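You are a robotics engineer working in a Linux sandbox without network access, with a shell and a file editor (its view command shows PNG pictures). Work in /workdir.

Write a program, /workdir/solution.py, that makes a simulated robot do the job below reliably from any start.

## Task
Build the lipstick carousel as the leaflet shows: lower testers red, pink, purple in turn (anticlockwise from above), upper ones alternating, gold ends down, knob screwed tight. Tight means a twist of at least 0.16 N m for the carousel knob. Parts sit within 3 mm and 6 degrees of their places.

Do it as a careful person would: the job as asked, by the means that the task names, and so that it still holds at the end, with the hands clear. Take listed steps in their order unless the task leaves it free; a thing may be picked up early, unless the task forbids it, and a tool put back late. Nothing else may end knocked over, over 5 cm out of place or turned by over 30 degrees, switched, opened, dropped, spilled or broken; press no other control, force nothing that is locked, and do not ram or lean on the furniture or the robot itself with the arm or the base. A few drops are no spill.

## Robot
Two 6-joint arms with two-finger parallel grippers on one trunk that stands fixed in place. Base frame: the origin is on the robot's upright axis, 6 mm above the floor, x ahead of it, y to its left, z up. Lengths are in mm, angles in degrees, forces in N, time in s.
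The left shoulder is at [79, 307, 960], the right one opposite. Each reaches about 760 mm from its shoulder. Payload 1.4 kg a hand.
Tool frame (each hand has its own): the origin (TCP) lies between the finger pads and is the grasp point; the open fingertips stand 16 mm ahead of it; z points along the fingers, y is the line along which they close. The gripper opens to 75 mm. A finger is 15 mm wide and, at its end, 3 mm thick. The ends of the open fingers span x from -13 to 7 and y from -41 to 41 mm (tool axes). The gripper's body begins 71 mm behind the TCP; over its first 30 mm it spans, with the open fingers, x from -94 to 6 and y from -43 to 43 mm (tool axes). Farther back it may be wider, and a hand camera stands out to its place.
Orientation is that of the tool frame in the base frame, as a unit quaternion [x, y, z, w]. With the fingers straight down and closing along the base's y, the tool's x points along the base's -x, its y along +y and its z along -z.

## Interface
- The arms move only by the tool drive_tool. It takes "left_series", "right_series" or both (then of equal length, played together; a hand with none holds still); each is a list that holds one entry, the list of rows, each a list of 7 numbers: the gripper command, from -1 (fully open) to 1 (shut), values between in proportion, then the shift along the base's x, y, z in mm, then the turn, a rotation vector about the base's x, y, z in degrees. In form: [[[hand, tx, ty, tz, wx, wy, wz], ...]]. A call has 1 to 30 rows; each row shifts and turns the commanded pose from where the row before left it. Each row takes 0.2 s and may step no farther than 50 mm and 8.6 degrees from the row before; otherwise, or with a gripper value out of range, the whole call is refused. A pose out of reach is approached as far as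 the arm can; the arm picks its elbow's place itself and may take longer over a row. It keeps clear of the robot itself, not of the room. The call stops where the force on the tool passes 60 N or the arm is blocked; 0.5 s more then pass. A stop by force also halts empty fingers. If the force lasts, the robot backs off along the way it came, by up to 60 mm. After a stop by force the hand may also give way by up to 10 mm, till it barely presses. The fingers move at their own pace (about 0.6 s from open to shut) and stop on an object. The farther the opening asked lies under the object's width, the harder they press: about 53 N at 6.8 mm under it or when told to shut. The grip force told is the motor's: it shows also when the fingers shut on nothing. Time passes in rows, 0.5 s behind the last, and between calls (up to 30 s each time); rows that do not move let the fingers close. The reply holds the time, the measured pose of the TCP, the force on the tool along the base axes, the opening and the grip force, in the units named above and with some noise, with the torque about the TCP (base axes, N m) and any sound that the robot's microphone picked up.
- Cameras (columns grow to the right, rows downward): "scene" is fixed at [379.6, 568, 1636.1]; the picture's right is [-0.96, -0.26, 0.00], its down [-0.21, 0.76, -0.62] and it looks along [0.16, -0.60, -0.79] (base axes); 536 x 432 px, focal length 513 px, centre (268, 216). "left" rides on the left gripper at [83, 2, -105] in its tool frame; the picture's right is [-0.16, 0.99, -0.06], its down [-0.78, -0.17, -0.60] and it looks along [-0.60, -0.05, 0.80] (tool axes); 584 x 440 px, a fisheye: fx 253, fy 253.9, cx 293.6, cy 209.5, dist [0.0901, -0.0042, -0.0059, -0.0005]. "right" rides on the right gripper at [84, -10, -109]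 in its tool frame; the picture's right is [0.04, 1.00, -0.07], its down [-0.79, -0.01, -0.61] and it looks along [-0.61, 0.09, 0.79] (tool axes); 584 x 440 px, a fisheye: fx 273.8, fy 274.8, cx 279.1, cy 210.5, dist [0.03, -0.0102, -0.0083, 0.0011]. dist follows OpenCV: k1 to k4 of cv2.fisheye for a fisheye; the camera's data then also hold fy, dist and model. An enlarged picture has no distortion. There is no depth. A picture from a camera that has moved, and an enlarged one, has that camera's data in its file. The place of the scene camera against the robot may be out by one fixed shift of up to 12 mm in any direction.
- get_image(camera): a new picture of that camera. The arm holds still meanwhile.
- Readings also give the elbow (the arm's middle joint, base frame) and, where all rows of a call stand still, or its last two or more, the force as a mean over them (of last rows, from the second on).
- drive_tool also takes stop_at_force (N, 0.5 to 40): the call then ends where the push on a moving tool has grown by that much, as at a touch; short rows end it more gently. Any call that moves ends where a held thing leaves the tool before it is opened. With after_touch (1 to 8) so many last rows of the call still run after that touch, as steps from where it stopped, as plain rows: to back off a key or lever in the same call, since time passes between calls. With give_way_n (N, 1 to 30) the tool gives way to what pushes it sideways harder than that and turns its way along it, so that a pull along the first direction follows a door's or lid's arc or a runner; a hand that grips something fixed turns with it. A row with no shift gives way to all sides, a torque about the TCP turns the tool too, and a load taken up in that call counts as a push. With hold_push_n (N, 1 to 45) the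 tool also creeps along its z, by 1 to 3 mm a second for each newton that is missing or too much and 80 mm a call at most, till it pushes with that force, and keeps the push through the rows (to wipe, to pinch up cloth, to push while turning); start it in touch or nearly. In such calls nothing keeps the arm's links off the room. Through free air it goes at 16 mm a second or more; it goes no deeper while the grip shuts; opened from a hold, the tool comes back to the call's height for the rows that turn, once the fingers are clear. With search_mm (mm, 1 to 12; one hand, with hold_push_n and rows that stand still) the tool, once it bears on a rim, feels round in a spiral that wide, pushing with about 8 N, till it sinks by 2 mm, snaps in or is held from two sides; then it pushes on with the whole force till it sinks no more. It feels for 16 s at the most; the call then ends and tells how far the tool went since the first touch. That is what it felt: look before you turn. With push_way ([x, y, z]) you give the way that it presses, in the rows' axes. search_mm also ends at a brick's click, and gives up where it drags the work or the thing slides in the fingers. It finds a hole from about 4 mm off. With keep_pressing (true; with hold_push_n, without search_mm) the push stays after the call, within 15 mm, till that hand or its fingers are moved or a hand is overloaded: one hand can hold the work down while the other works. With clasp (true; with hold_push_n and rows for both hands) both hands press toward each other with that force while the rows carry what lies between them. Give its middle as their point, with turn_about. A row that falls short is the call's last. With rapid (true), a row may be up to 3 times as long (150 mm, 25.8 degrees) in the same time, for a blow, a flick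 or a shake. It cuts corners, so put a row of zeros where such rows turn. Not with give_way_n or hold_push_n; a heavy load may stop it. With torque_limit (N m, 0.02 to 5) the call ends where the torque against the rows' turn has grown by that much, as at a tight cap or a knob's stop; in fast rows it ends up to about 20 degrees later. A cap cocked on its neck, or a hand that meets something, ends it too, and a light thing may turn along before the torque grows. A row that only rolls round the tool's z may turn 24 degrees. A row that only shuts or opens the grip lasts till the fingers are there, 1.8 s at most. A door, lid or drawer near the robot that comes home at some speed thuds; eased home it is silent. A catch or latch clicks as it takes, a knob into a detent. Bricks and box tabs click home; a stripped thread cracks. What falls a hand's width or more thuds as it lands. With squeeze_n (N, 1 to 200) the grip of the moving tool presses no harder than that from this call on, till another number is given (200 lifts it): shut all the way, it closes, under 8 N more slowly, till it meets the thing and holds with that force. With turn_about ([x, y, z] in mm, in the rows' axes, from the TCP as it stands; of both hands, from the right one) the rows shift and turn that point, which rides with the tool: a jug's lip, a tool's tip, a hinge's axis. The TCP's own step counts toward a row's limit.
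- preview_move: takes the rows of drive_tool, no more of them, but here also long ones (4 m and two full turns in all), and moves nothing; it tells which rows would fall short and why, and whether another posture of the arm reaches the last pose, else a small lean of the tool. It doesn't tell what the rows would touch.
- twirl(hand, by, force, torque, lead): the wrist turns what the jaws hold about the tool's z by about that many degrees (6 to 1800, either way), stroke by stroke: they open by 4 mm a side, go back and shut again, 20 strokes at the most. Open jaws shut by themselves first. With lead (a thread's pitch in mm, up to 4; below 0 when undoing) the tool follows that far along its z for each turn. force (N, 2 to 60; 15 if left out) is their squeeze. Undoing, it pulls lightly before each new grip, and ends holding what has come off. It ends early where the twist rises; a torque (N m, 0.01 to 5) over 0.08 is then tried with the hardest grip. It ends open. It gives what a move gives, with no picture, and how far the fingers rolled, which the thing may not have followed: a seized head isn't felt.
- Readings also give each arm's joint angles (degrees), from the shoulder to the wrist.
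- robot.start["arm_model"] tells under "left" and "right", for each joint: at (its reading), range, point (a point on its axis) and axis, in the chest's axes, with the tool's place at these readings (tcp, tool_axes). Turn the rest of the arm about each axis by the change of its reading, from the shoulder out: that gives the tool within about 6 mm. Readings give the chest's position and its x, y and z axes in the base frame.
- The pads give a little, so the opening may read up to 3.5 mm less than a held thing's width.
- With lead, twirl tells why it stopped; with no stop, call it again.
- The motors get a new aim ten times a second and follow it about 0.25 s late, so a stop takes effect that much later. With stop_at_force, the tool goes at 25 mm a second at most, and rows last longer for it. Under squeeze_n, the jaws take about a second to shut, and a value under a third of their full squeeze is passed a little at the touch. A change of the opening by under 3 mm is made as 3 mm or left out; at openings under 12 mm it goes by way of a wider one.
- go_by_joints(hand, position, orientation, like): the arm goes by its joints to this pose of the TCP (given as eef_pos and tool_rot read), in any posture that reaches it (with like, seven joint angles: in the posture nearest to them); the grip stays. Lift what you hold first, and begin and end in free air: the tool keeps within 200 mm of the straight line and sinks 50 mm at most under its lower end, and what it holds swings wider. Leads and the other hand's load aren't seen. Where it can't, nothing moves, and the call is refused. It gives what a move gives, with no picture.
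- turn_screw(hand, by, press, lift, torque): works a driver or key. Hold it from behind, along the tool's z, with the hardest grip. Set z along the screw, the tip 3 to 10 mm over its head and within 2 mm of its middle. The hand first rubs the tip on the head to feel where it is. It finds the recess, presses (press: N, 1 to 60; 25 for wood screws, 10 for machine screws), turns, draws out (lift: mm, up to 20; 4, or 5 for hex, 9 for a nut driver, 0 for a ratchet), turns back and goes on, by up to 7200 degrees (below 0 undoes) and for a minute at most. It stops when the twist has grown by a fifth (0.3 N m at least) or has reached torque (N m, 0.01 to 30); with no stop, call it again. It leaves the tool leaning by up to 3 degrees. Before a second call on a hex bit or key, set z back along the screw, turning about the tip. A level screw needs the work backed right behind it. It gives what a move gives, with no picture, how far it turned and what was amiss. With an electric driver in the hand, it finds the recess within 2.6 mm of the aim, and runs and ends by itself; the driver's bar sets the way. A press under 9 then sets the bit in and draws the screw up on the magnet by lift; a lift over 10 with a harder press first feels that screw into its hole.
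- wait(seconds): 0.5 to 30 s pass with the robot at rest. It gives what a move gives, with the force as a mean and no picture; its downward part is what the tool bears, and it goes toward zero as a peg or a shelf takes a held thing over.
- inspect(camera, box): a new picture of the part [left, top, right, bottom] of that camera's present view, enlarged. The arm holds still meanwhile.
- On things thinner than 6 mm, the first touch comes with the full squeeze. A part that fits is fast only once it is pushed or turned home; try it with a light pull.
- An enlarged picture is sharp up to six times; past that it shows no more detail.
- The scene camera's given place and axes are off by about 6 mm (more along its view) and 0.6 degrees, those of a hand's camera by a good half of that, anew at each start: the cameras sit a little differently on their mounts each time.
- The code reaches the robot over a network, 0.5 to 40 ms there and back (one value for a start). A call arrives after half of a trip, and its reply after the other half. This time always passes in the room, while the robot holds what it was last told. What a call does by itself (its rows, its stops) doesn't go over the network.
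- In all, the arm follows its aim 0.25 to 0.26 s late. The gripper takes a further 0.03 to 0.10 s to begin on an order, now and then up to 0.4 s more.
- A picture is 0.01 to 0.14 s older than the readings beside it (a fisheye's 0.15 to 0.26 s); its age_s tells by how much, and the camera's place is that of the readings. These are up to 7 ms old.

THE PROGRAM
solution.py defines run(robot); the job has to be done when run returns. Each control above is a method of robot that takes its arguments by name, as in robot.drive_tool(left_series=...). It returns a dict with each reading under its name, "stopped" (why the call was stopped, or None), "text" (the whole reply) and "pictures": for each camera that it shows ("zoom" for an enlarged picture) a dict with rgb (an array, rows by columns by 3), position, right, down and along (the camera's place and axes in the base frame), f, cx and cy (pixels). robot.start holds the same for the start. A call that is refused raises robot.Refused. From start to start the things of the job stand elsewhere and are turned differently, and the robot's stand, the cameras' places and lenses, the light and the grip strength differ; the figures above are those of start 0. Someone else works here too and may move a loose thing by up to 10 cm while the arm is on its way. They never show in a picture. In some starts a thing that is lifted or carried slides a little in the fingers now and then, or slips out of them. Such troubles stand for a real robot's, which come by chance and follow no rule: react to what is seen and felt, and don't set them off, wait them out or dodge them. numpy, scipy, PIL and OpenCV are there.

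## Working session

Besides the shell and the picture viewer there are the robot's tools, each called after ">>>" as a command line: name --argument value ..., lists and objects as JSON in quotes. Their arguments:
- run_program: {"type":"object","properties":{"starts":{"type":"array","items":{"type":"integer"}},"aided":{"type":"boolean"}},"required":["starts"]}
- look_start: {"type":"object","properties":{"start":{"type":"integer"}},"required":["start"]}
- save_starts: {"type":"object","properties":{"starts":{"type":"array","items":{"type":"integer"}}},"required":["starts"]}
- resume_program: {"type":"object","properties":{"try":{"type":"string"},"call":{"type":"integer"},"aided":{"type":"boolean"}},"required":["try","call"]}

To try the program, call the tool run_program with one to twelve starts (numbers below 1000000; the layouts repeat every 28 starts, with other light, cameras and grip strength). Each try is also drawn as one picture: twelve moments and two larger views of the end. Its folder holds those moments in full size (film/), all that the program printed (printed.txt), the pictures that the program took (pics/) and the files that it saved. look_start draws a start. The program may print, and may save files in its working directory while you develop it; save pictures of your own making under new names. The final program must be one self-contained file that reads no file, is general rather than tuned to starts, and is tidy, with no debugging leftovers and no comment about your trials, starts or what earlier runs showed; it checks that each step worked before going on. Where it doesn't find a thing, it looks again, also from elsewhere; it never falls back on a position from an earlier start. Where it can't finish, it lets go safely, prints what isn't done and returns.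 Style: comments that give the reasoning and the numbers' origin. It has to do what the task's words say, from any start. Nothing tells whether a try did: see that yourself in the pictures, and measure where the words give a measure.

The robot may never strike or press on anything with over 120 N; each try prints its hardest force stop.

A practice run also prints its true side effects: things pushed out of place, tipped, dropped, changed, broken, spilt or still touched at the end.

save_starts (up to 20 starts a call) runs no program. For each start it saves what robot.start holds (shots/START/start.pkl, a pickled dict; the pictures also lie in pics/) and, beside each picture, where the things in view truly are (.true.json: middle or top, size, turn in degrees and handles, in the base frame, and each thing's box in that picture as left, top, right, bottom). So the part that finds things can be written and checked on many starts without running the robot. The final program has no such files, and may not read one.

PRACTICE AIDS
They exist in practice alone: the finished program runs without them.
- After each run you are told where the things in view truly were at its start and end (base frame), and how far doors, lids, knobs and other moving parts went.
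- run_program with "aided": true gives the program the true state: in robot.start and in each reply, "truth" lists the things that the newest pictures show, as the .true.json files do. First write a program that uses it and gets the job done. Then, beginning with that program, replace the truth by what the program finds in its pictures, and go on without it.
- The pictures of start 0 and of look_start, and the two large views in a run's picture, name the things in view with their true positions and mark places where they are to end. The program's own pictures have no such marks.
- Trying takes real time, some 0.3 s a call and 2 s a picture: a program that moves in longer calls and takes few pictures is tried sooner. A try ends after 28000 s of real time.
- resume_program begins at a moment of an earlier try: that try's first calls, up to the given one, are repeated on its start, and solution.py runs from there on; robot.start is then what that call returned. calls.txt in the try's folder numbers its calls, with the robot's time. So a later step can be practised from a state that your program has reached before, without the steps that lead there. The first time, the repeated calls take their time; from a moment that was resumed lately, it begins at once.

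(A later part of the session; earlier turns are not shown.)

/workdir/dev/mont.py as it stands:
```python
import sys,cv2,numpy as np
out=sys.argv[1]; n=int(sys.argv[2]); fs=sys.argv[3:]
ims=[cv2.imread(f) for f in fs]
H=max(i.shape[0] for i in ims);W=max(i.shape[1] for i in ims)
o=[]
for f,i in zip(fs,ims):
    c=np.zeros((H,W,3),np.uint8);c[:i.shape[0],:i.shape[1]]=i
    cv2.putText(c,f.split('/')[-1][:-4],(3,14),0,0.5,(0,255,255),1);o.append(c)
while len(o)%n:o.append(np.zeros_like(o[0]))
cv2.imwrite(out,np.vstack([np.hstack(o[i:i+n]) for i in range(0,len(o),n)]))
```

View /workdir/dev/a.png

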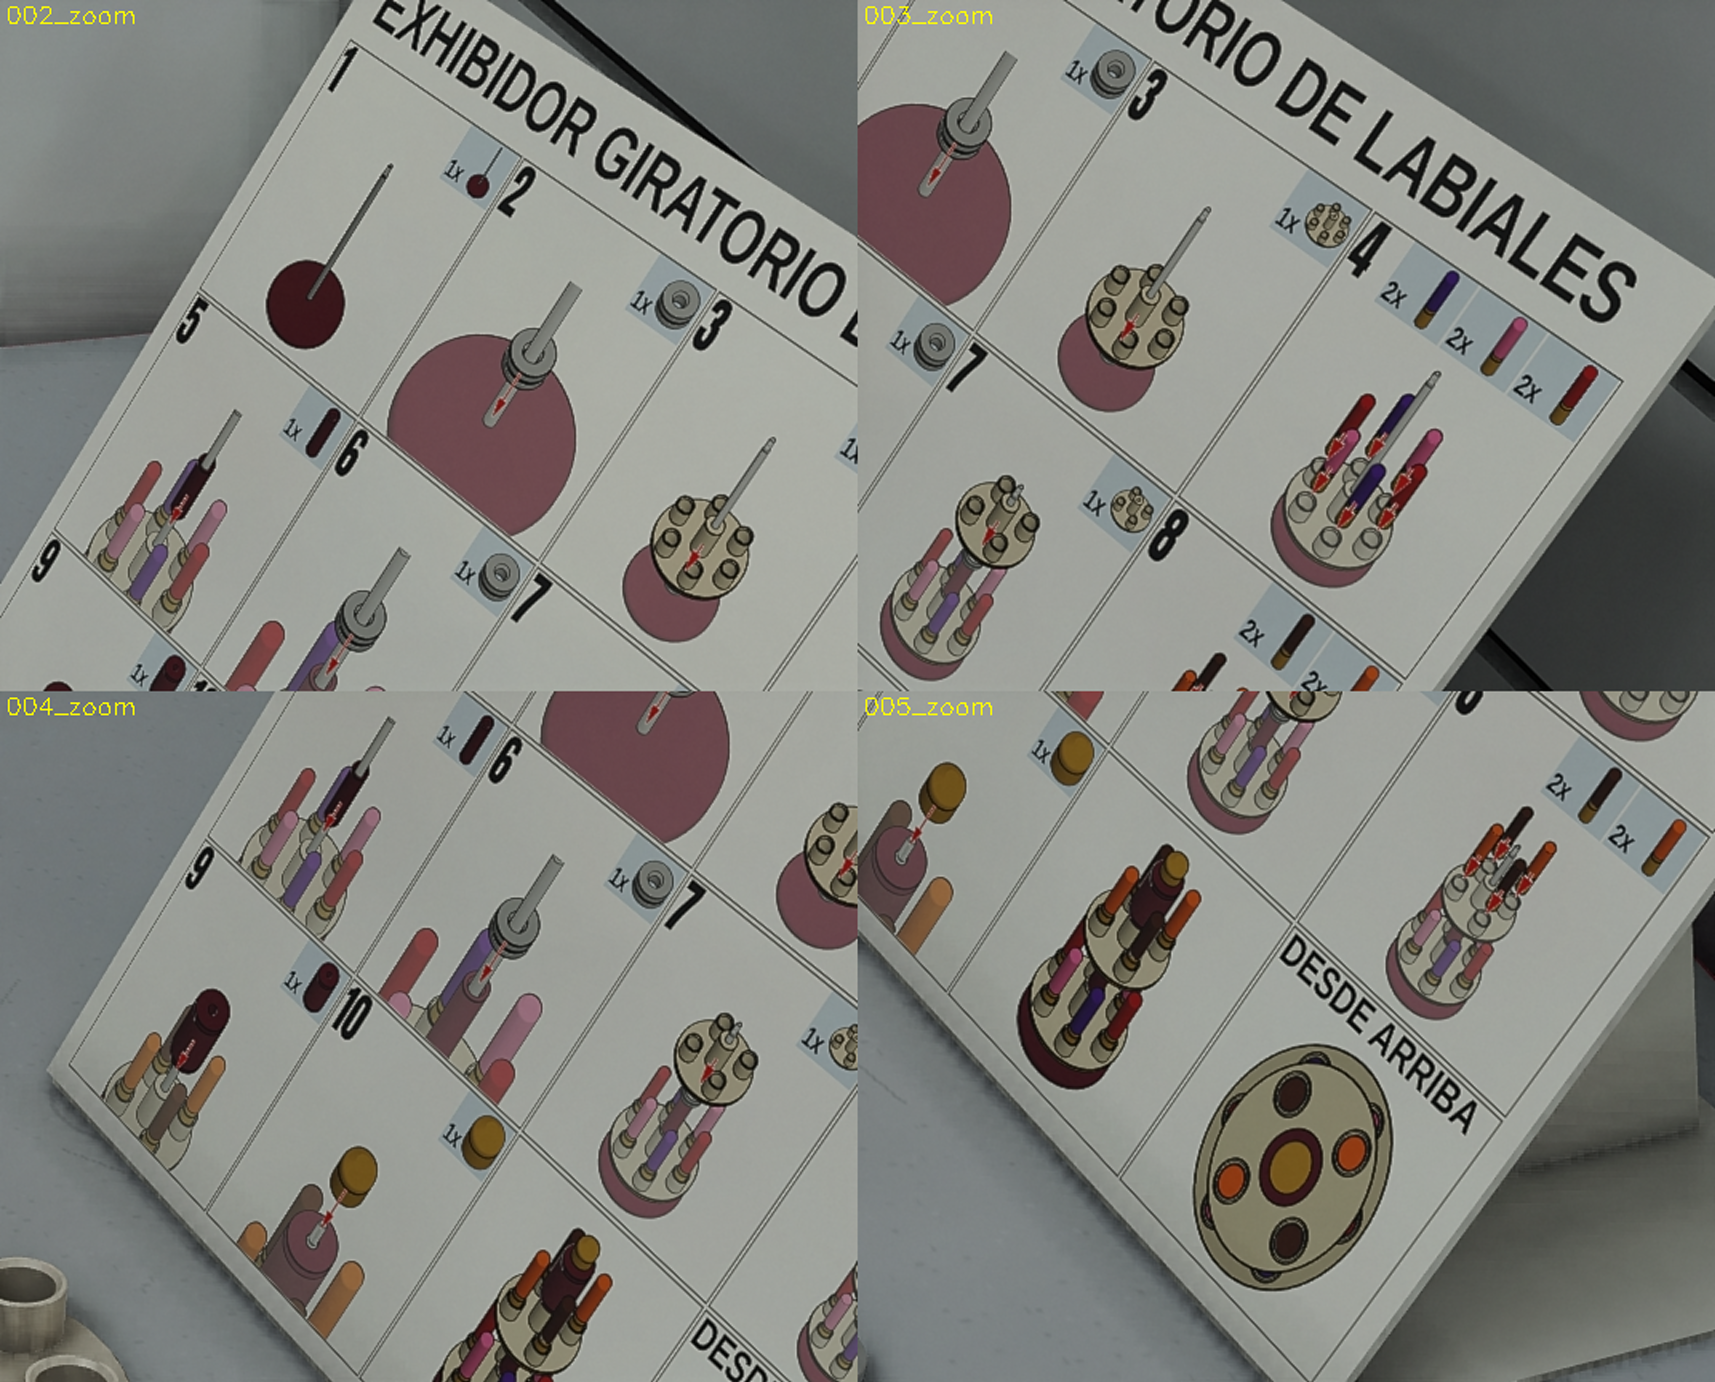

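View /workdir/dev/b.png

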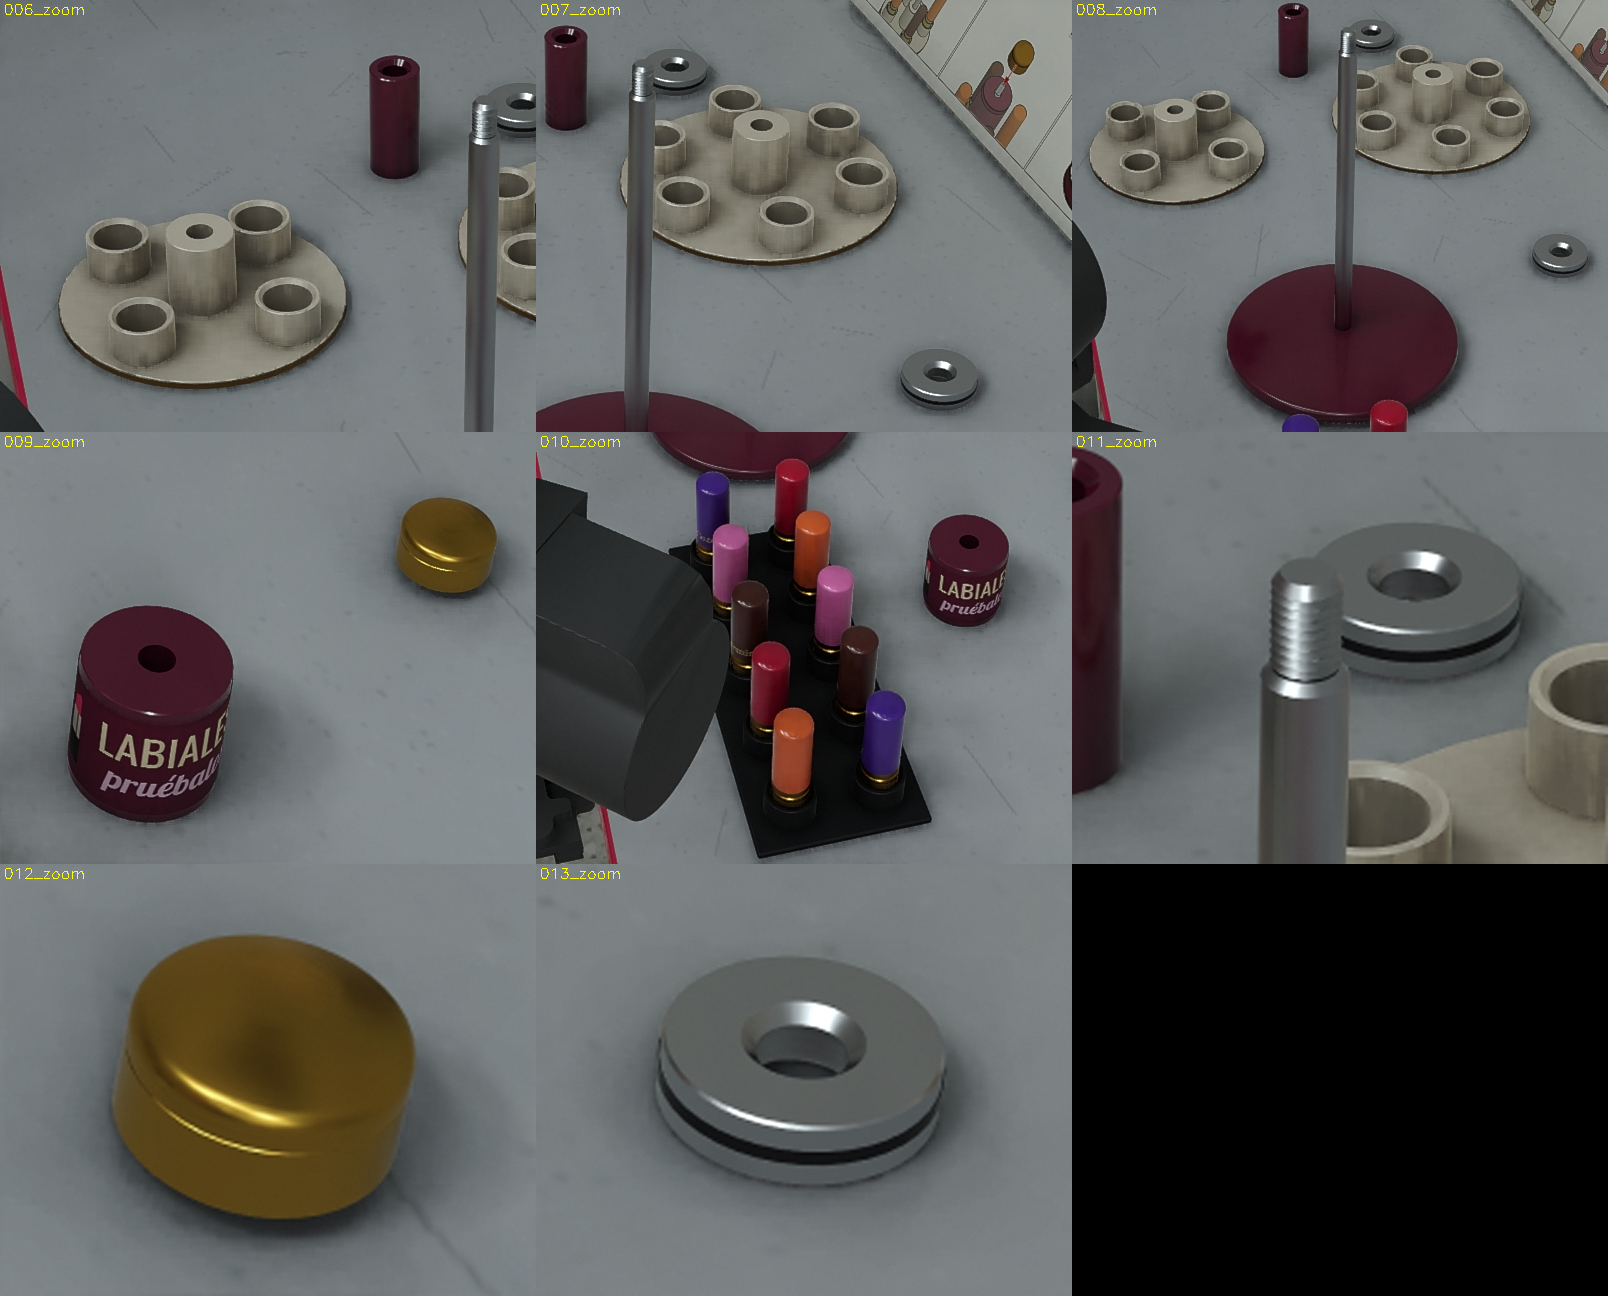

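```bash
cd /workdir; cat > solution.py <<'E'
import numpy as np, cv2, time, os
from scipy.spatial.transform import Rotation as Rot
def proj(p,X):
    d=np.array(X)-p['position']; z=d@p['along']
    return np.array([p['cx']+p['f']*(d@p['right'])/z,p['cy']+p['f']*(d@p['down'])/z])
def run(robot):
    print(os.getcwd(), os.listdir('.'))
    sc=robot.start['pictures']['scene']
    def drv(rows,**k):
        t=time.time()
        r=robot.drive_tool(left_series=[rows],**k)
        print(rows[0],len(rows),'%.2f'%(time.time()-t),r['clock'],r['left_eef_pos'],np.round((Rot.from_quat(r['left_tool_rot'])*Rot.from_quat([0,1,0,0]).inv()).as_rotvec(degrees=True),2),r['left_ft_force'],r['left_opening'],r['stopped'],list(r['pictures']))
        return r
    r=drv([[-1,0,0,0,0,0,0]]); print(r['text']); print(list(r))
    r=drv([[-1,0,0,0,0,0,0]])
    r=drv([[-1,10,-20,-5,0,0,0]]*10)
    r=drv([[-1,0,0,0,0,0,0]])
    r=drv([[-1,0,0,0,0,0,0]])
    for ax in range(3):
      for sg in (1,-1):
        for i in range(7):
            row=[-1,0,0,0,0,0,0]; row[1+ax]=sg*1.5
            r=drv([row])
    def shot(r):
        for dz,w in((90,130),(30,60),(130,70)):
            u,v=proj(sc,np.array(r['left_eef_pos'])+[0,0,dz])
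            robot.inspect(camera='scene',box=[max(0,int(u-w)),max(0,int(v-w*.8)),int(u+w),int(v+w*.8)])
    shot(r)
    t=time.time();q=robot.get_image(camera='left');print(time.time()-t,q['text'])
    for b in ([150,100,450,330],[245,170,342,243],[50,50,150,125],[0,0,584,440]):
        t=time.time();q=robot.inspect(camera='left',box=b);print(time.time()-t,q['text'],{k:(v if k!='rgb' else v.shape) for k,v in q['pictures']['zoom'].items()})
    r=drv([[-1,0,0,0,0,0,8]]*10)
    shot(r)
    r=drv([[1,0,0,0,0,0,0]]*5)
    shot(r)
    robot.get_image(camera='left')
    robot.inspect(camera='left',box=[200,140,400,290])
E
```

```text
(no output)
```

>>> run_program --starts '[4]'

```text
start 4: the program ran to its end; ended at 40 s after 65 calls; force stops 0; side effects: none; picture: runs/005_start4/film.png
truly, at the start (base frame, mm): carousel foot middle [501.0, -6.0, 860.0], turned -83.0 degrees; thrust ring middle [664.0, 50.0, 748.0], turned -90.0 degrees; thrust ring middle [607.0, 351.0, 748.0], turned -60.0 degrees; large carousel plate middle [625.0, 235.0, 763.0], turned -91.0 degrees; spacer tube middle [538.0, 321.0, 770.0], turned -87.0 degrees; small carousel plate middle [432.0, 227.0, 763.0], turned -89.0 degrees; sign drum middle [589.0, -202.0, 768.0], turned -74.0 degrees; red lipstick tester middle [446.0, -284.0, 785.0], turned -175.0 degrees; pink lipstick tester middle [495.0, -238.0, 785.0], turned -171.0 degrees; purple lipstick tester middle [444.0, -149.0, 785.0], turned 0.0 degrees; red lipstick tester middle [493.0, -148.0, 785.0], turned -155.0 degrees; pink lipstick tester middle [445.0, -194.0, 785.0], turned -152.0 degrees; purple lipstick tester middle [497.0, -328.0, 785.0], turned 179.0 degrees; orange lipstick tester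 middle [494.0, -193.0, 785.0], turned 114.0 degrees; brown lipstick tester middle [445.0, -239.0, 785.0], turned -62.0 degrees; orange lipstick tester middle [447.0, -329.0, 785.0], turned 145.0 degrees
truly, at the end (base frame, mm): carousel foot middle [501.0, -6.0, 860.0], turned -83.0 degrees; thrust ring middle [664.0, 50.0, 748.0], turned -90.0 degrees; thrust ring middle [607.0, 351.0, 748.0], turned -60.0 degrees; large carousel plate middle [625.0, 235.0, 763.0], turned -91.0 degrees; spacer tube middle [538.0, 321.0, 770.0], turned -87.0 degrees; small carousel plate middle [432.0, 227.0, 763.0], turned -89.0 degrees; sign drum middle [589.0, -202.0, 768.0], turned -74.0 degrees; red lipstick tester middle [446.0, -284.0, 785.0], turned -175.0 degrees; pink lipstick tester middle [495.0, -238.0, 785.0], turned -171.0 degrees; purple lipstick tester middle [444.0, -149.0, 785.0], turned 0.0 degrees; red lipstick tester middle [493.0, -148.0, 785.0], turned -155.0 degrees; pink lipstick tester middle [445.0, -194.0, 785.0], turned -152.0 degrees; purple lipstick tester middle [497.0, -328.0, 785.0], turned 179.0 degrees; orange lipstick tester middle [494.0, -193.0, 785.0], turned 114.0 degrees; brown lipstick tester middle [445.0, -239.0, 785.0], turned -62.0 degrees; orange lipstick tester middle [447.0, -329.0, 785.0], turned 145.0 degrees
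.6, 0.2, -0.3] 75.0 None []
[-1, 0, 0, 1.5, 0, 0, 0] 1 0.32 29.7 [385.9, 224.9, 925.4] [0.57 0.34 0.11] [-0.7, 0.0, -0.7] 75.0 None []
[-1, 0, 0, 1.5, 0, 0, 0] 1 0.32 30.5 [385.7, 224.7, 927.1] [0.57 0.34 0.11] [-0.9, 0.7, -0.9] 75.0 None []
[-1, 0, 0, -1.5, 0, 0, 0] 1 0.46 31.2 [386.1, 224.8, 926.8] [0.46 0.34 0.11] [1.0, -0.3, 0.7] 75.0 None []
[-1, 0, 0, -1.5, 0, 0, 0] 1 0.33 31.9 [386.2, 225.1, 925.5] [0.46 0.34 0.23] [1.0, 0.8, 0.6] 75.0 None []
[-1, 0, 0, -1.5, 0, 0, 0] 1 0.32 32.6 [386.2, 224.8, 925.0] [0.46 0.34 0.23] [0.4, 0.2, -0.1] 75.0 None []
[-1, 0, 0, -1.5, 0, 0, 0] 1 0.31 33.3 [386.3, 224.7, 924.2] [0.46 0.23 0.11] [1.1, 0.2, 0.7] 75.0 None []
[-1, 0, 0, -1.5, 0, 0, 0] 1 0.31 34.0 [387.5, 224.5, 923.3] [0.46 0.   0.11] [0.8, -0.1, 0.2] 75.0 None []
[-1, 0, 0, -1.5, 0, 0, 0] 1 0.31 34.8 [386.4, 224.5, 921.4] [0.46 0.11 0.11] [-0.5, 0.3, 0.0] 75.0 None []
[-1, 0, 0, -1.5, 0, 0, 0] 1 0.33 35.5 [386.7, 224.6, 920.3] [0.46 0.   0.11] [0.5, 0.2, -1.0] 75.0 None []
0.7437734603881836 taken
0.5625627040863037 1.61 times; it has an f, cx and cy of its own {'position': array([ 308.4,  224.9, 1027.4]), 'right': array([0.0576, 0.9983, 0.0088]), 'down': array([ 0.7714, -0.0502,  0.6345]), 'along': array([ 0.6338, -0.0298, -0.773 ]), 'f': 400.1, 'cx': 289.9, 'cy': 306.3, 'age_s': 0.191, 'rgb': (584, 584, 3)}
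0.5196061134338379 5.89 times; it has an f, cx and cy of its own {'position': array([ 308.4,  224.9, 1027.4]), 'right': array([0.0576, 0.9983, 0.0088]), 'down': array([ 0.7714, -0.0502,  0.6345]), 'along': array([ 0.6338, -0.0298, -0.773 ]), 'f': 1465.6, 'cx': 326.9, 'cy': 382.8, 'age_s': 0.187, 'rgb': (584, 584, 3)}
0.5268943309783936 1.39 times; it has an f, cx and cy of its own {'position': array([ 308.4,  224.9, 1027.4]), 'right': array([0.0576, 0.9983, 0.0088]), 'down': array([ 0.7714, -0.0502,  0.6345]), 'along': array([ 0.6338, -0.0298, -0.773 ]), 'f': 345.3, 'cx': 740.2, 'cy': 740.2, 'age_s': 0.207, 'rgb': (584, 584, 3)}
0.5582306385040283 0.55 times; it has an f, cx and cy of its own {'position': array([ 308.4,  224.9, 1027.5]), 'right': array([0.0576, 0.9983, 0.0088]), 'down': array([ 0.7714, -0.0502,  0.6345]), 'along': array([ 0.6338, -0.0298, -0.773 ]), 'f': 136.1, 'cx': 291.8, 'cy': 291.8, 'age_s': 0.204, 'rgb': (584, 584, 3)}
[-1, 0, 0, 0, 0, 0, 8] 10 1.26 38.3 [386.5, 224.7, 917.9] [ 1.12  0.62 80.02] [2.0, 0.2, 0.6] 75.0 None []
[1, 0, 0, 0, 0, 0, 0] 5 0.85 40.3 [385.1, 224.7, 917.6] [ 1.25  0.87 80.09] [-0.5, 1.2, -0.5] 0.0 None []
```

```bash
cd /workdir; cat runs/005_start4/printed.txt | cut -c1-170 | head -62 | sed 's/None \[\]//'; python3 dev/mont.py dev/a.png 4 $(ls runs/005_start4/pics/*.png | grep -v 000_)
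```

```text
/workdir/runs/005_start4 ['.link', 'solution.py', 'printed.txt', 'pics']
[-1, 0, 0, 0, 0, 0, 0] 1 0.39 0.7 [286.3, 425.6, 968.7] [1.03 0.   0.34] [0.1, 0.3, -1.0] 75.0 
clock: 0.7
left_eef_pos: [286.3, 425.6, 968.7]
left_tool_rot: [-0.003, 1.0, 0.009, 0.0]
left_ft_force: [0.1, 0.3, -1.0]
left_mean force: [-0.06, -0.12, 0.6]
left_torque: [0.0, 0.0, 0.01]
left_opening: 75.0
left_grasp_force: 0.0
left_joint angles: [-24.4, 5.3, 0.0, 101.6, 72.7, 91.0, -24.1]
left_elbow: [101.1, 318.0, 1223.1]
right_eef_pos: [230.1, -497.1, 968.1]
right_tool_rot: [0.001, 1.0, -0.005, -0.003]
right_ft_force: [0.0, 0.4, -0.2]
right_mean force: [0.17, -0.11, 0.24]
right_torque: [0.0, -0.02, 0.0]
right_opening: 75.0
right_grasp_force: 0.0
right_joint angles: [-42.2, 4.0, 0.0, 103.2, 72.6, 90.7, -42.2]
right_elbow: [88.8, -326.0, 1223.1]
left joints allow a turn about the tool's z of: [90.0, -150.0]
chest position: [0.0, -0.0, 960.0]
chest axes: [[1.0, 0.0, 0.0], [0.0, 1.0, 0.0], [0.0, 0.0, 1.0]]
['stopped', 'text', 'clock', 'left_eef_pos', 'left_tool_rot', 'left_ft_force', 'left_mean force', 'left_torque', 'left_opening', 'left_grasp_force', 'left_joint angles', 
[-1, 0, 0, 0, 0, 0, 0] 1 0.35 1.4 [286.3, 425.6, 968.7] [1.03 0.   0.34] [-1.1, -0.3, 0.1] 75.0 
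[-1, 10, -20, -5, 0, 0, 0] 10 1.22 4.0 [382.9, 225.2, 919.1] [0.57 0.34 0.11] [-1.6, 0.3, -0.4] 75.0 
[-1, 0, 0, 0, 0, 0, 0] 1 0.34 4.7 [383.0, 225.3, 919.2] [0.46 0.23 0.11] [-1.4, 0.2, 0.3] 75.0 
[-1, 0, 0, 0, 0, 0, 0] 1 0.34 5.4 [383.0, 225.3, 919.2] [0.46 0.23 0.11] [-1.0, 0.5, 0.6] 75.0 
[-1, 1.5, 0, 0, 0, 0, 0] 1 0.48 6.1 [385.8, 224.7, 918.9] [0.46 0.23 0.11] [-1.1, 0.4, 0.0] 75.0 
[-1, 1.5, 0, 0, 0, 0, 0] 1 0.36 6.8 [388.5, 223.9, 919.7] [ 0.46 -0.11  0.11] [2.4, -0.4, 0.6] 75.0 
[-1, 1.5, 0, 0, 0, 0, 0] 1 0.34 7.5 [389.0, 224.7, 919.3] [0.46 0.   0.23] [-1.7, 0.7, 0.0] 75.0 
[-1, 1.5, 0, 0, 0, 0, 0] 1 0.35 8.3 [391.1, 224.2, 919.9] [ 0.46 -0.11  0.23] [0.3, 0.3, -0.3] 75.0 
[-1, 1.5, 0, 0, 0, 0, 0] 1 0.35 9.0 [392.8, 223.9, 919.4] [ 0.46 -0.11  0.23] [-0.7, 0.6, 0.5] 75.0 
[-1, 1.5, 0, 0, 0, 0, 0] 1 0.37 9.7 [394.6, 223.7, 919.9] [ 0.46 -0.11  0.23] [-1.0, -0.9, -0.3] 75.0 
[-1, 1.5, 0, 0, 0, 0, 0] 1 0.36 10.4 [396.7, 223.5, 919.4] [ 0.46 -0.11  0.34] [-0.9, 0.7, 0.3] 75.0 
[-1, -1.5, 0, 0, 0, 0, 0] 1 0.49 11.1 [396.6, 223.0, 919.5] [ 0.34 -0.23  0.23] [0.5, 0.7, 0.3] 75.0 
[-1, -1.5, 0, 0, 0, 0, 0] 1 0.37 11.8 [393.7, 223.2, 917.4] [0.57 0.46 0.23] [-1.4, 0.7, 0.5] 75.0 
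[-1, -1.5, 0, 0, 0, 0, 0] 1 0.37 12.6 [392.8, 224.0, 917.9] [0.46 0.34 0.23] [-0.7, 0.5, -1.1] 75.0 
[-1, -1.5, 0, 0, 0, 0, 0] 1 0.36 13.3 [390.3, 223.8, 917.7] [0.57 0.46 0.23] [1.2, -0.2, 0.7] 75.0 
[-1, -1.5, 0, 0, 0, 0, 0] 1 0.37 14.0 [389.3, 224.1, 918.0] [0.57 0.46 0.23] [0.9, 0.5, 0.6] 75.0 
[-1, -1.5, 0, 0, 0, 0, 0] 1 0.36 14.7 [388.3, 224.2, 917.9] [0.57 0.46 0.11] [3.5, 0.0, -0.5] 75.0 
[-1, -1.5, 0, 0, 0, 0, 0] 1 0.37 15.4 [386.2, 224.6, 917.3] [0.57 0.46 0.11] [1.2, -0.5, 0.5] 75.0 
[-1, 0, 1.5, 0, 0, 0, 0] 1 0.52 16.1 [386.1, 225.6, 918.0] [0.57 0.46 0.34] [0.6, -0.3, -0.6] 75.0 
[-1, 0, 1.5, 0, 0, 0, 0] 1 0.37 16.9 [386.0, 226.3, 917.4] [0.57 0.46 0.34] [0.3, -0.1, -1.0] 75.0 
[-1, 0, 1.5, 0, 0, 0, 0] 1 0.37 17.6 [386.7, 227.4, 917.0] [0.57 0.46 0.34] [1.1, 0.1, 0.2] 75.0 
[-1, 0, 1.5, 0, 0, 0, 0] 1 0.37 18.3 [385.9, 228.9, 917.8] [0.57 0.34 0.34] [-0.1, -0.3, 0.1] 75.0 
[-1, 0, 1.5, 0, 0, 0, 0] 1 0.38 19.0 [386.2, 230.1, 917.9] [0.57 0.34 0.34] [0.8, 0.1, 0.3] 75.0 
[-1, 0, 1.5, 0, 0, 0, 0] 1 0.39 19.7 [386.4, 231.4, 917.5] [0.57 0.34 0.34] [0.4, 0.0, 0.9] 75.0 
[-1, 0, 1.5, 0, 0, 0, 0] 1 0.37 20.4 [385.5, 233.2, 917.5] [0.57 0.46 0.34] [0.2, -0.8, 0.1] 75.0 
[-1, 0, -1.5, 0, 0, 0, 0] 1 0.49 21.1 [385.4, 233.0, 917.3] [0.57 0.46 0.34] [0.9, -1.6, 0.9] 75.0 
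[-1, 0, -1.5, 0, 0, 0, 0] 1 0.36 21.9 [385.1, 232.1, 917.3] [0.57 0.46 0.34] [1.1, 0.7, -0.1] 75.0 
[-1, 0, -1.5, 0, 0, 0, 0] 1 0.35 22.6 [384.9, 230.8, 917.3] [0.57 0.46 0.23] [0.1, -0.2, 0.1] 75.0 
[-1, 0, -1.5, 0, 0, 0, 0] 1 0.36 23.3 [385.2, 229.2, 918.1] [0.57 0.34 0.11] [-0.4, 0.5, 0.1] 75.0 
[-1, 0, -1.5, 0, 0, 0, 0] 1 0.34 24.0 [385.2, 228.4, 918.0] [0.57 0.34 0.11] [-0.2, 0.1, 0.2] 75.0 
[-1, 0, -1.5, 0, 0, 0, 0] 1 0.35 24.7 [385.5, 226.6, 918.5] [0.57 0.34 0.11] [-0.8, 1.3, 0.1] 75.0 
[-1, 0, -1.5, 0, 0, 0, 0] 1 0.34 25.4 [385.1, 224.8, 918.5] [0.57 0.34 0.11] [0.2, -0.7, 0.3] 75.0 
[-1, 0, 0, 1.5, 0, 0, 0] 1 0.47 26.2 [386.0, 224.6, 919.8] [0.46 0.11 0.11] [-1.6, -0.1, -0.8] 75.0 
[-1, 0, 0, 1.5, 0, 0, 0] 1 0.33 26.9 [385.6, 224.8, 920.6] [0.46 0.23 0.11] [-0.5, 0.8, -1.0] 75.0 
[-1, 0, 0, 1.5, 0, 0, 0] 1 0.33 27.6 [385.9, 224.8, 921.9] [0.46 0.23 0.11] [0.1, -0.8, -0.3] 75.0 
[-1, 0, 0, 1.5, 0, 0, 0] 1 0.33 28.3 [386.9, 224.4, 923.2] [0.46 0.11 0.11] [-0.1, 0.7, -0.9] 75.0 
[-1, 0, 0, 1.5, 0, 0, 0] 1 0.32 29.0 [386.3, 224.8, 924.6] [0.46 0.23 0.23] [-0.6, 0.2, -0.3] 75.0 
```

View /workdir/dev/a.png

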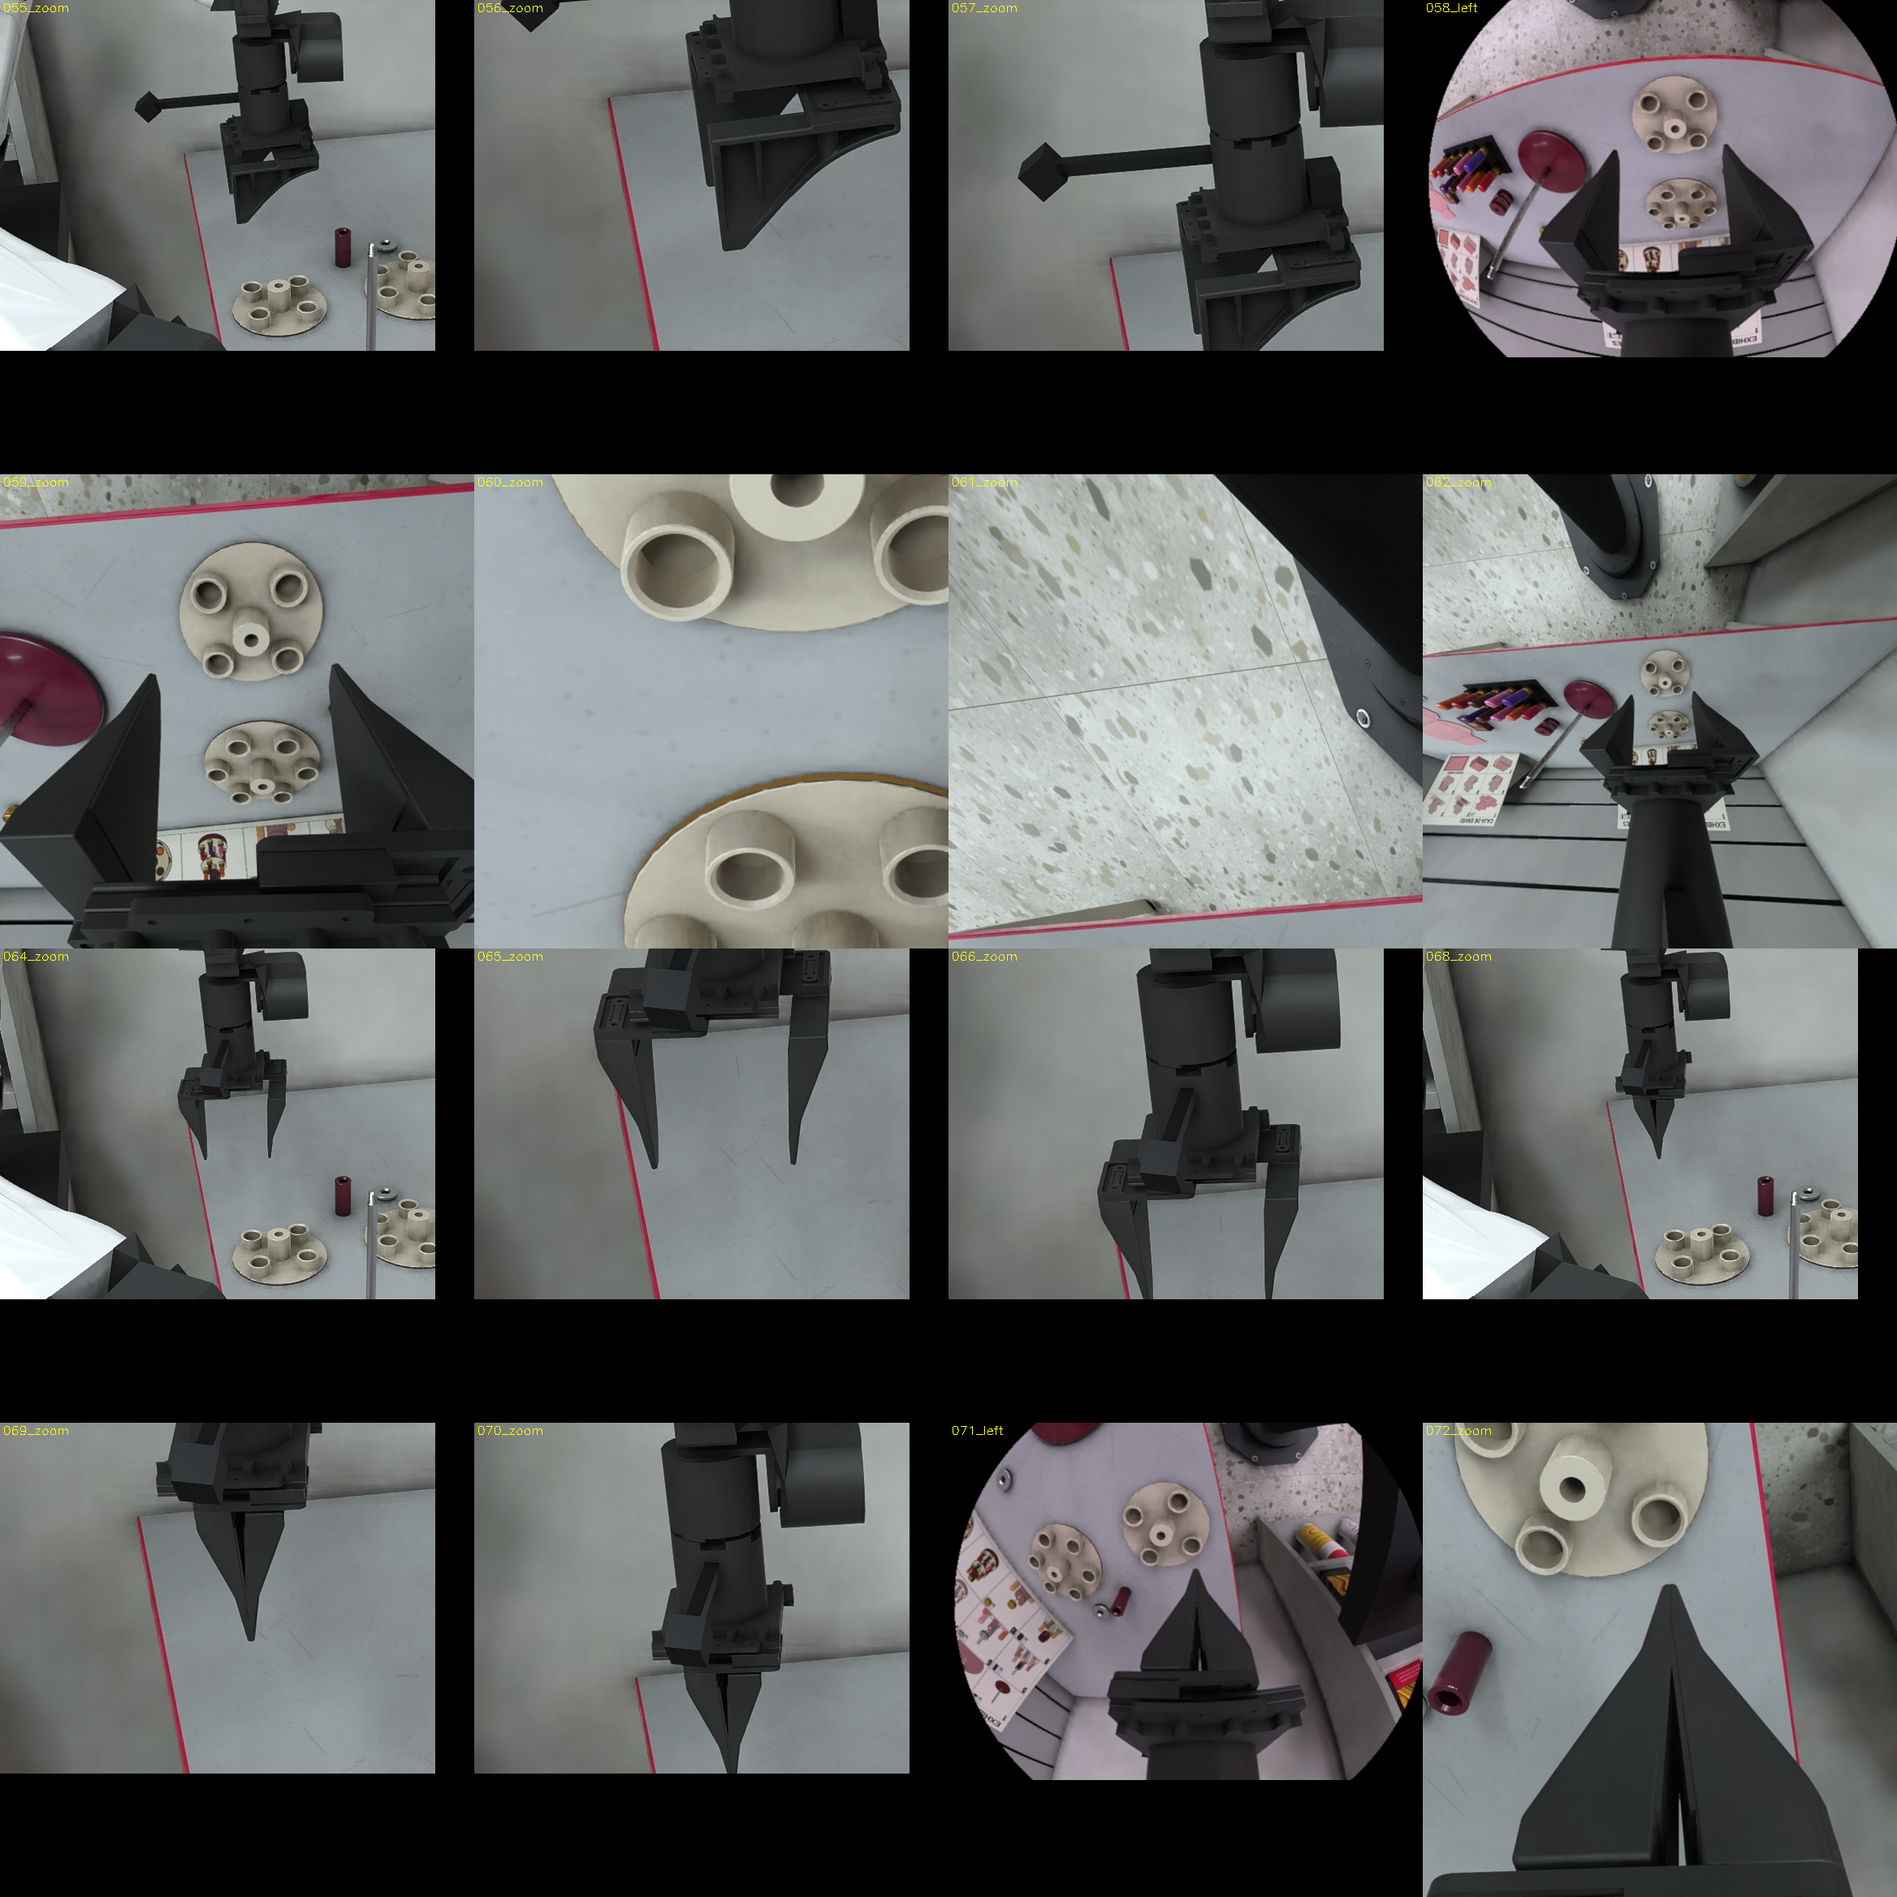

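```bash
cd /workdir; cat > dev/kin.py <<'E'
import numpy as np, pickle, json
from scipy.spatial.transform import Rotation as Rot
J=[0,1,3,4,5,6]
def rot(v): return Rot.from_rotvec(v).as_matrix()
def att(psi,th,roll=0):
    return rot([0,0,np.radians(psi)])@rot([0,-np.radians(th),0])@np.diag([-1.,1,-1])@rot([0,0,np.radians(roll)])
class Kin:
    def __init__(s,start,side):
        m=start['arm_model'][side]; c=np.array(start['chest position'])
        s.q0=np.radians(m['at'])[J]; s.lim=np.radians(m['range'])[J]
        s.pt=np.array(m['point'])[J]+c; s.ax=np.array(m['axis'])[J]; s.ax/=np.linalg.norm(s.ax,axis=1)[:,None]
        s.p0=np.array(m['tcp'])+c; s.R0=Rot.from_quat(start[side+'_tool_rot']).as_matrix()
        A=np.array(m['tool_axes']); s.R0=Rot.from_matrix(A.T).as_matrix()
    def fk(s,q):
        R=np.eye(3);t=np.zeros(3);P=[];A=[]
        for i in range(6):
            P.append(R@s.pt[i]+t);A.append(R@s.ax[i])
            Q=rot(s.ax[i]*(q[i]-s.q0[i])); t=t+R@(s.pt[i]-Q@s.pt[i]); R=R@Q
        return R@s.p0+t,R@s.R0,np.array(P),np.array(A)
    def ik(s,p,R,q=None):
        q=s.q0.copy() if q is None else q.copy()
        for it in range(60):
            pp,RR,P,A=s.fk(q)
            e=np.r_[p-pp,300*Rot.from_matrix(R@RR.T).as_rotvec()]
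            if np.linalg.norm(e)<0.05:break
            Jm=np.vstack([np.cross(A,pp-P).T,300*A.T])
            d=np.linalg.solve(Jm.T@Jm+100*np.eye(6),Jm.T@e); d*=min(1,0.4/np.abs(d).max())
            q=np.clip(q+d,s.lim[:,0],s.lim[:,1]); q[2]=max(q[2],np.radians(18))
        return q,np.linalg.norm(e)
def truth(s):
    T={}
    for c in('scene','left','right'):
        for t in json.load(open(f'/workdir/shots/{s}/pics/000_{c}.true.json'))['things']:
            T[(t['name'],tuple(t['centre']))]=t
    return list(T.values())
E
cat > dev/t1.py <<'E'
from kin import *
for s in range(28):
    d=pickle.load(open(f'../shots/{s}/start.pkl','rb'))
    o=[]
    for side in('left','right'):
        R=Rot.from_quat(d[side+'_tool_rot']).as_matrix(); p=d['pictures'][side]
        o.append((np.round(R.T@(p['position']-d[side+'_eef_pos'])).astype(int).tolist(),int(np.degrees(np.arctan2(-(R.T@p['along'])[0],(R.T@p['along'])[2]))),int(p['f']),p.get('model','')[:1]))
    T=truth(s)
    rr=lambda t:(int(np.hypot(t['centre'][0]-60,t['centre'][1]-300)),int(np.hypot(t['centre'][0]-60,t['centre'][1]+300)))
    te=[rr(t)[1] for t in T if 'tester' in t['name']]
    print(s,*o,*[t['name'].replace('carousel ','')[:3]+'%d/%d'%rr(t) for t in T if 'tester' not in t['name']],min(te),max(te))
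d=pickle.load(open(f'../shots/0/start.pkl','rb'));k=Kin(d,'right')
for z in (765,820,965):
  for r in (400,500,560,620,680):
    print(z,r,[(th,[psi for psi in range(0,130,10) if k.ik(np.array([60+r,-300,z]),att(psi,th))[1]<1][-1:]) for th in (0,20,30,40,50,60,75,90)])
E
cd dev; python3 t1.py | tr -d "'"
```

```text
0 ([83, 1, -105], 36, 253, f) ([82, -10, -108], 37, 273, f) foo580/541 thr703/665 thr645/840 lar444/613 spa398/690 sma582/735 sig749/587 340 444
1 ([79, 11, -108], 32, 263, f) ([77, -11, -106], 39, 264, f) foo520/587 thr707/747 thr481/849 lar541/791 spa438/809 sma362/629 sig666/589 395 515
2 ([82, 12, -108], 41, 258, f) ([77, -9, -106], 34, 280, f) foo524/545 thr633/736 thr555/855 lar411/684 spa469/791 sma561/789 sig748/588 383 483
3 ([81, 7, -106], 42, 269, f) ([80, -11, -107], 32, 257, f) foo581/583 thr701/657 thr581/817 lar625/776 spa428/737 sma437/652 sig778/604 393 470
4 ([78, 1, -107], 39, 248, f) ([79, -13, -110], 34, 255, f) foo536/530 thr653/698 thr549/850 lar568/778 spa478/783 sma379/645 sig729/538 386 458
5 ([84, 3, -108], 40, 270, f) ([81, -13, -107], 41, 268, f) foo639/554 thr741/713 thr564/824 lar593/746 spa435/741 sma434/608 sig786/696 360 472
6 ([77, 6, -106], 39, 247, f) ([83, -6, -109], 33, 274, f) foo541/587 thr696/808 thr603/897 lar389/665 spa463/798 sma576/817 sig749/605 435 508
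7 ([84, 7, -111], 34, 276, f) ([80, -7, -109], 38, 265, f) foo600/525 thr615/667 thr671/868 lar612/766 spa522/788 sma428/630 sig765/550 368 450
8 ([86, 6, -108], 39, 268, f) ([85, -12, -111], 40, 271, f) foo570/531 thr712/671 thr636/854 lar595/723 spa463/721 sma458/591 sig787/562 372 456
9 ([86, 10, -110], 35, 261, f) ([89, -3, -110], 38, 255, f) foo596/589 thr741/743 thr648/887 lar634/804 spa524/828 sma480/659 sig735/567 412 473
10 ([81, 6, -106], 41, 244, f) ([77, -9, -105], 38, 262, f) foo542/557 thr707/734 thr596/865 lar404/619 spa448/775 sma547/733 sig707/648 366 472
11 ([85, 12, -107], 38, 274, f) ([77, -6, -105], 35, 268, f) foo540/537 thr610/693 thr500/837 lar420/648 spa365/703 sma583/756 sig724/633 373 444
12 ([78, 10, -108], 35, 274, f) ([87, -11, -110], 35, 263, f) foo575/517 thr644/684 thr641/882 lar473/604 spa521/784 sma613/751 sig777/584 391 486
13 ([80, 11, -107], 37, 263, f) ([83, -12, -107], 38, 253, f) foo563/503 thr608/857 lar615/762 spa417/729 sma450/627 sig747/673 399 479
14 ([87, 7, -109], 34, 257, f) ([77, -9, -107], 35, 253, f) foo532/539 thr678/655 thr516/858 lar567/777 spa584/874 sma397/662 sig703/631 397 451
15 ([76, 13, -107], 37, 268, f) ([86, -10, -108], 36, 271, f) foo514/549 thr679/722 thr553/878 lar414/643 spa436/795 sma581/823 sig735/650 363 493
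16 ([79, 10, -107], 41, 251, f) ([81, -9, -110], 34, 255, f) foo610/591 thr584/676 thr604/897 lar575/767 spa448/788 sma442/617 sig762/738 444 505
17 ([89, 7, -110], 36, 252, f) ([88, -9, -111], 32, 247, f) foo595/589 thr718/757 thr564/856 lar440/633 spa512/791 sma582/770 sig741/567 360 461
18 ([84, 12, -108], 34, 258, f) ([85, -6, -107], 38, 268, f) foo539/520 thr648/678 thr573/884 lar389/663 spa484/800 sma546/773 sig723/641 419 478
19 ([81, 1, -108], 33, 270, f) ([77, -13, -105], 42, 263, f) foo563/596 thr646/715 thr524/838 lar554/748 spa416/776 sma421/644 sig741/707 413 489
20 ([83, 7, -111], 38, 276, f) ([79, -8, -106], 33, 274, f) foo537/594 thr670/718 thr549/870 lar432/683 spa387/779 sma583/819 sig746/702 431 510
21 ([80, 5, -107], 36, 250, f) ([86, -5, -107], 34, 264, f) foo578/557 thr619/701 thr536/814 lar602/795 spa447/785 sma399/607 sig806/716 363 471
22 ([86, 3, -110], 33, 269, f) ([75, -8, -105], 39, 259, f) foo629/598 thr627/689 thr579/833 lar626/772 spa471/793 sma422/606 sig722/592 390 476
23 ([86, 8, -112], 37, 267, f) ([88, -11, -110], 35, 267, f) foo554/547 thr684/708 thr529/814 lar407/647 spa482/793 sma615/801 sig717/682 430 506
24 ([87, 3, -106], 35, 257, f) ([81, -2, -106], 34, 267, f) foo508/590 thr584/898 lar412/673 spa723/664 sma550/788 sig484/856 388 511
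25 ([83, 11, -107], 37, 251, f) ([87, -12, -109], 39, 258, f) foo605/524 thr648/703 thr544/847 lar447/624 spa427/718 sma593/745 sig708/619 362 432
26 ([78, 2, -107], 34, 274, f) ([88, -4, -109], 36, 270, f) foo569/597 thr688/758 thr535/868 lar562/818 spa406/785 sma422/653 sig734/741 419 530
27 ([83, 3, -107], 39, 267, f) ([86, -10, -111], 34, 269, f) foo588/569 thr687/682 thr594/858 lar588/779 spa401/701 sma403/630 sig718/596 390 493
765 400 [(0, [120]), (20, [110]), (30, [100]), (40, [100]), (50, [90]), (60, [80]), (75, [70]), (90, [])]
765 500 [(0, [120]), (20, [110]), (30, [100]), (40, [90]), (50, [90]), (60, [80]), (75, [80]), (90, [60])]
765 560 [(0, []), (20, [50]), (30, [60]), (40, [70]), (50, [70]), (60, [70]), (75, [70]), (90, [70])]
765 620 [(0, []), (20, []), (30, []), (40, [40]), (50, [50]), (60, [60]), (75, [60]), (90, [70])]
765 680 [(0, []), (20, []), (30, []), (40, []), (50, [20]), (60, [30]), (75, [50]), (90, [50])]
820 400 [(0, [120]), (20, [110]), (30, [100]), (40, [100]), (50, [90]), (60, [80]), (75, [70]), (90, [])]
820 500 [(0, [120]), (20, [110]), (30, [100]), (40, [90]), (50, [80]), (60, [80]), (75, [70]), (90, [60])]
820 560 [(0, []), (20, [30]), (30, [60]), (40, [70]), (50, [70]), (60, [70]), (75, [70]), (90, [70])]
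820 620 [(0, []), (20, []), (30, []), (40, [40]), (50, [50]), (60, [60]), (75, [60]), (90, [70])]
820 680 [(0, []), (20, []), (30, []), (40, []), (50, [20]), (60, [30]), (75, [50]), (90, [50])]
965 400 [(0, [120]), (20, [100]), (30, [90]), (40, [90]), (50, [80]), (60, [80]), (75, [70]), (90, [60])]
965 500 [(0, []), (20, [40]), (30, [60]), (40, [70]), (50, [70]), (60, [70]), (75, [70]), (90, [60])]
965 560 [(0, []), (20, []), (30, [10]), (40, [40]), (50, [60]), (60, [60]), (75, [70]), (90, [70])]
965 620 [(0, []), (20, []), (30, []), (40, []), (50, [30]), (60, [50]), (75, [60]), (90, [70])]
965 680 [(0, []), (20, []), (30, []), (40, []), (50, []), (60, [20]), (75, [40]), (90, [50])]
```

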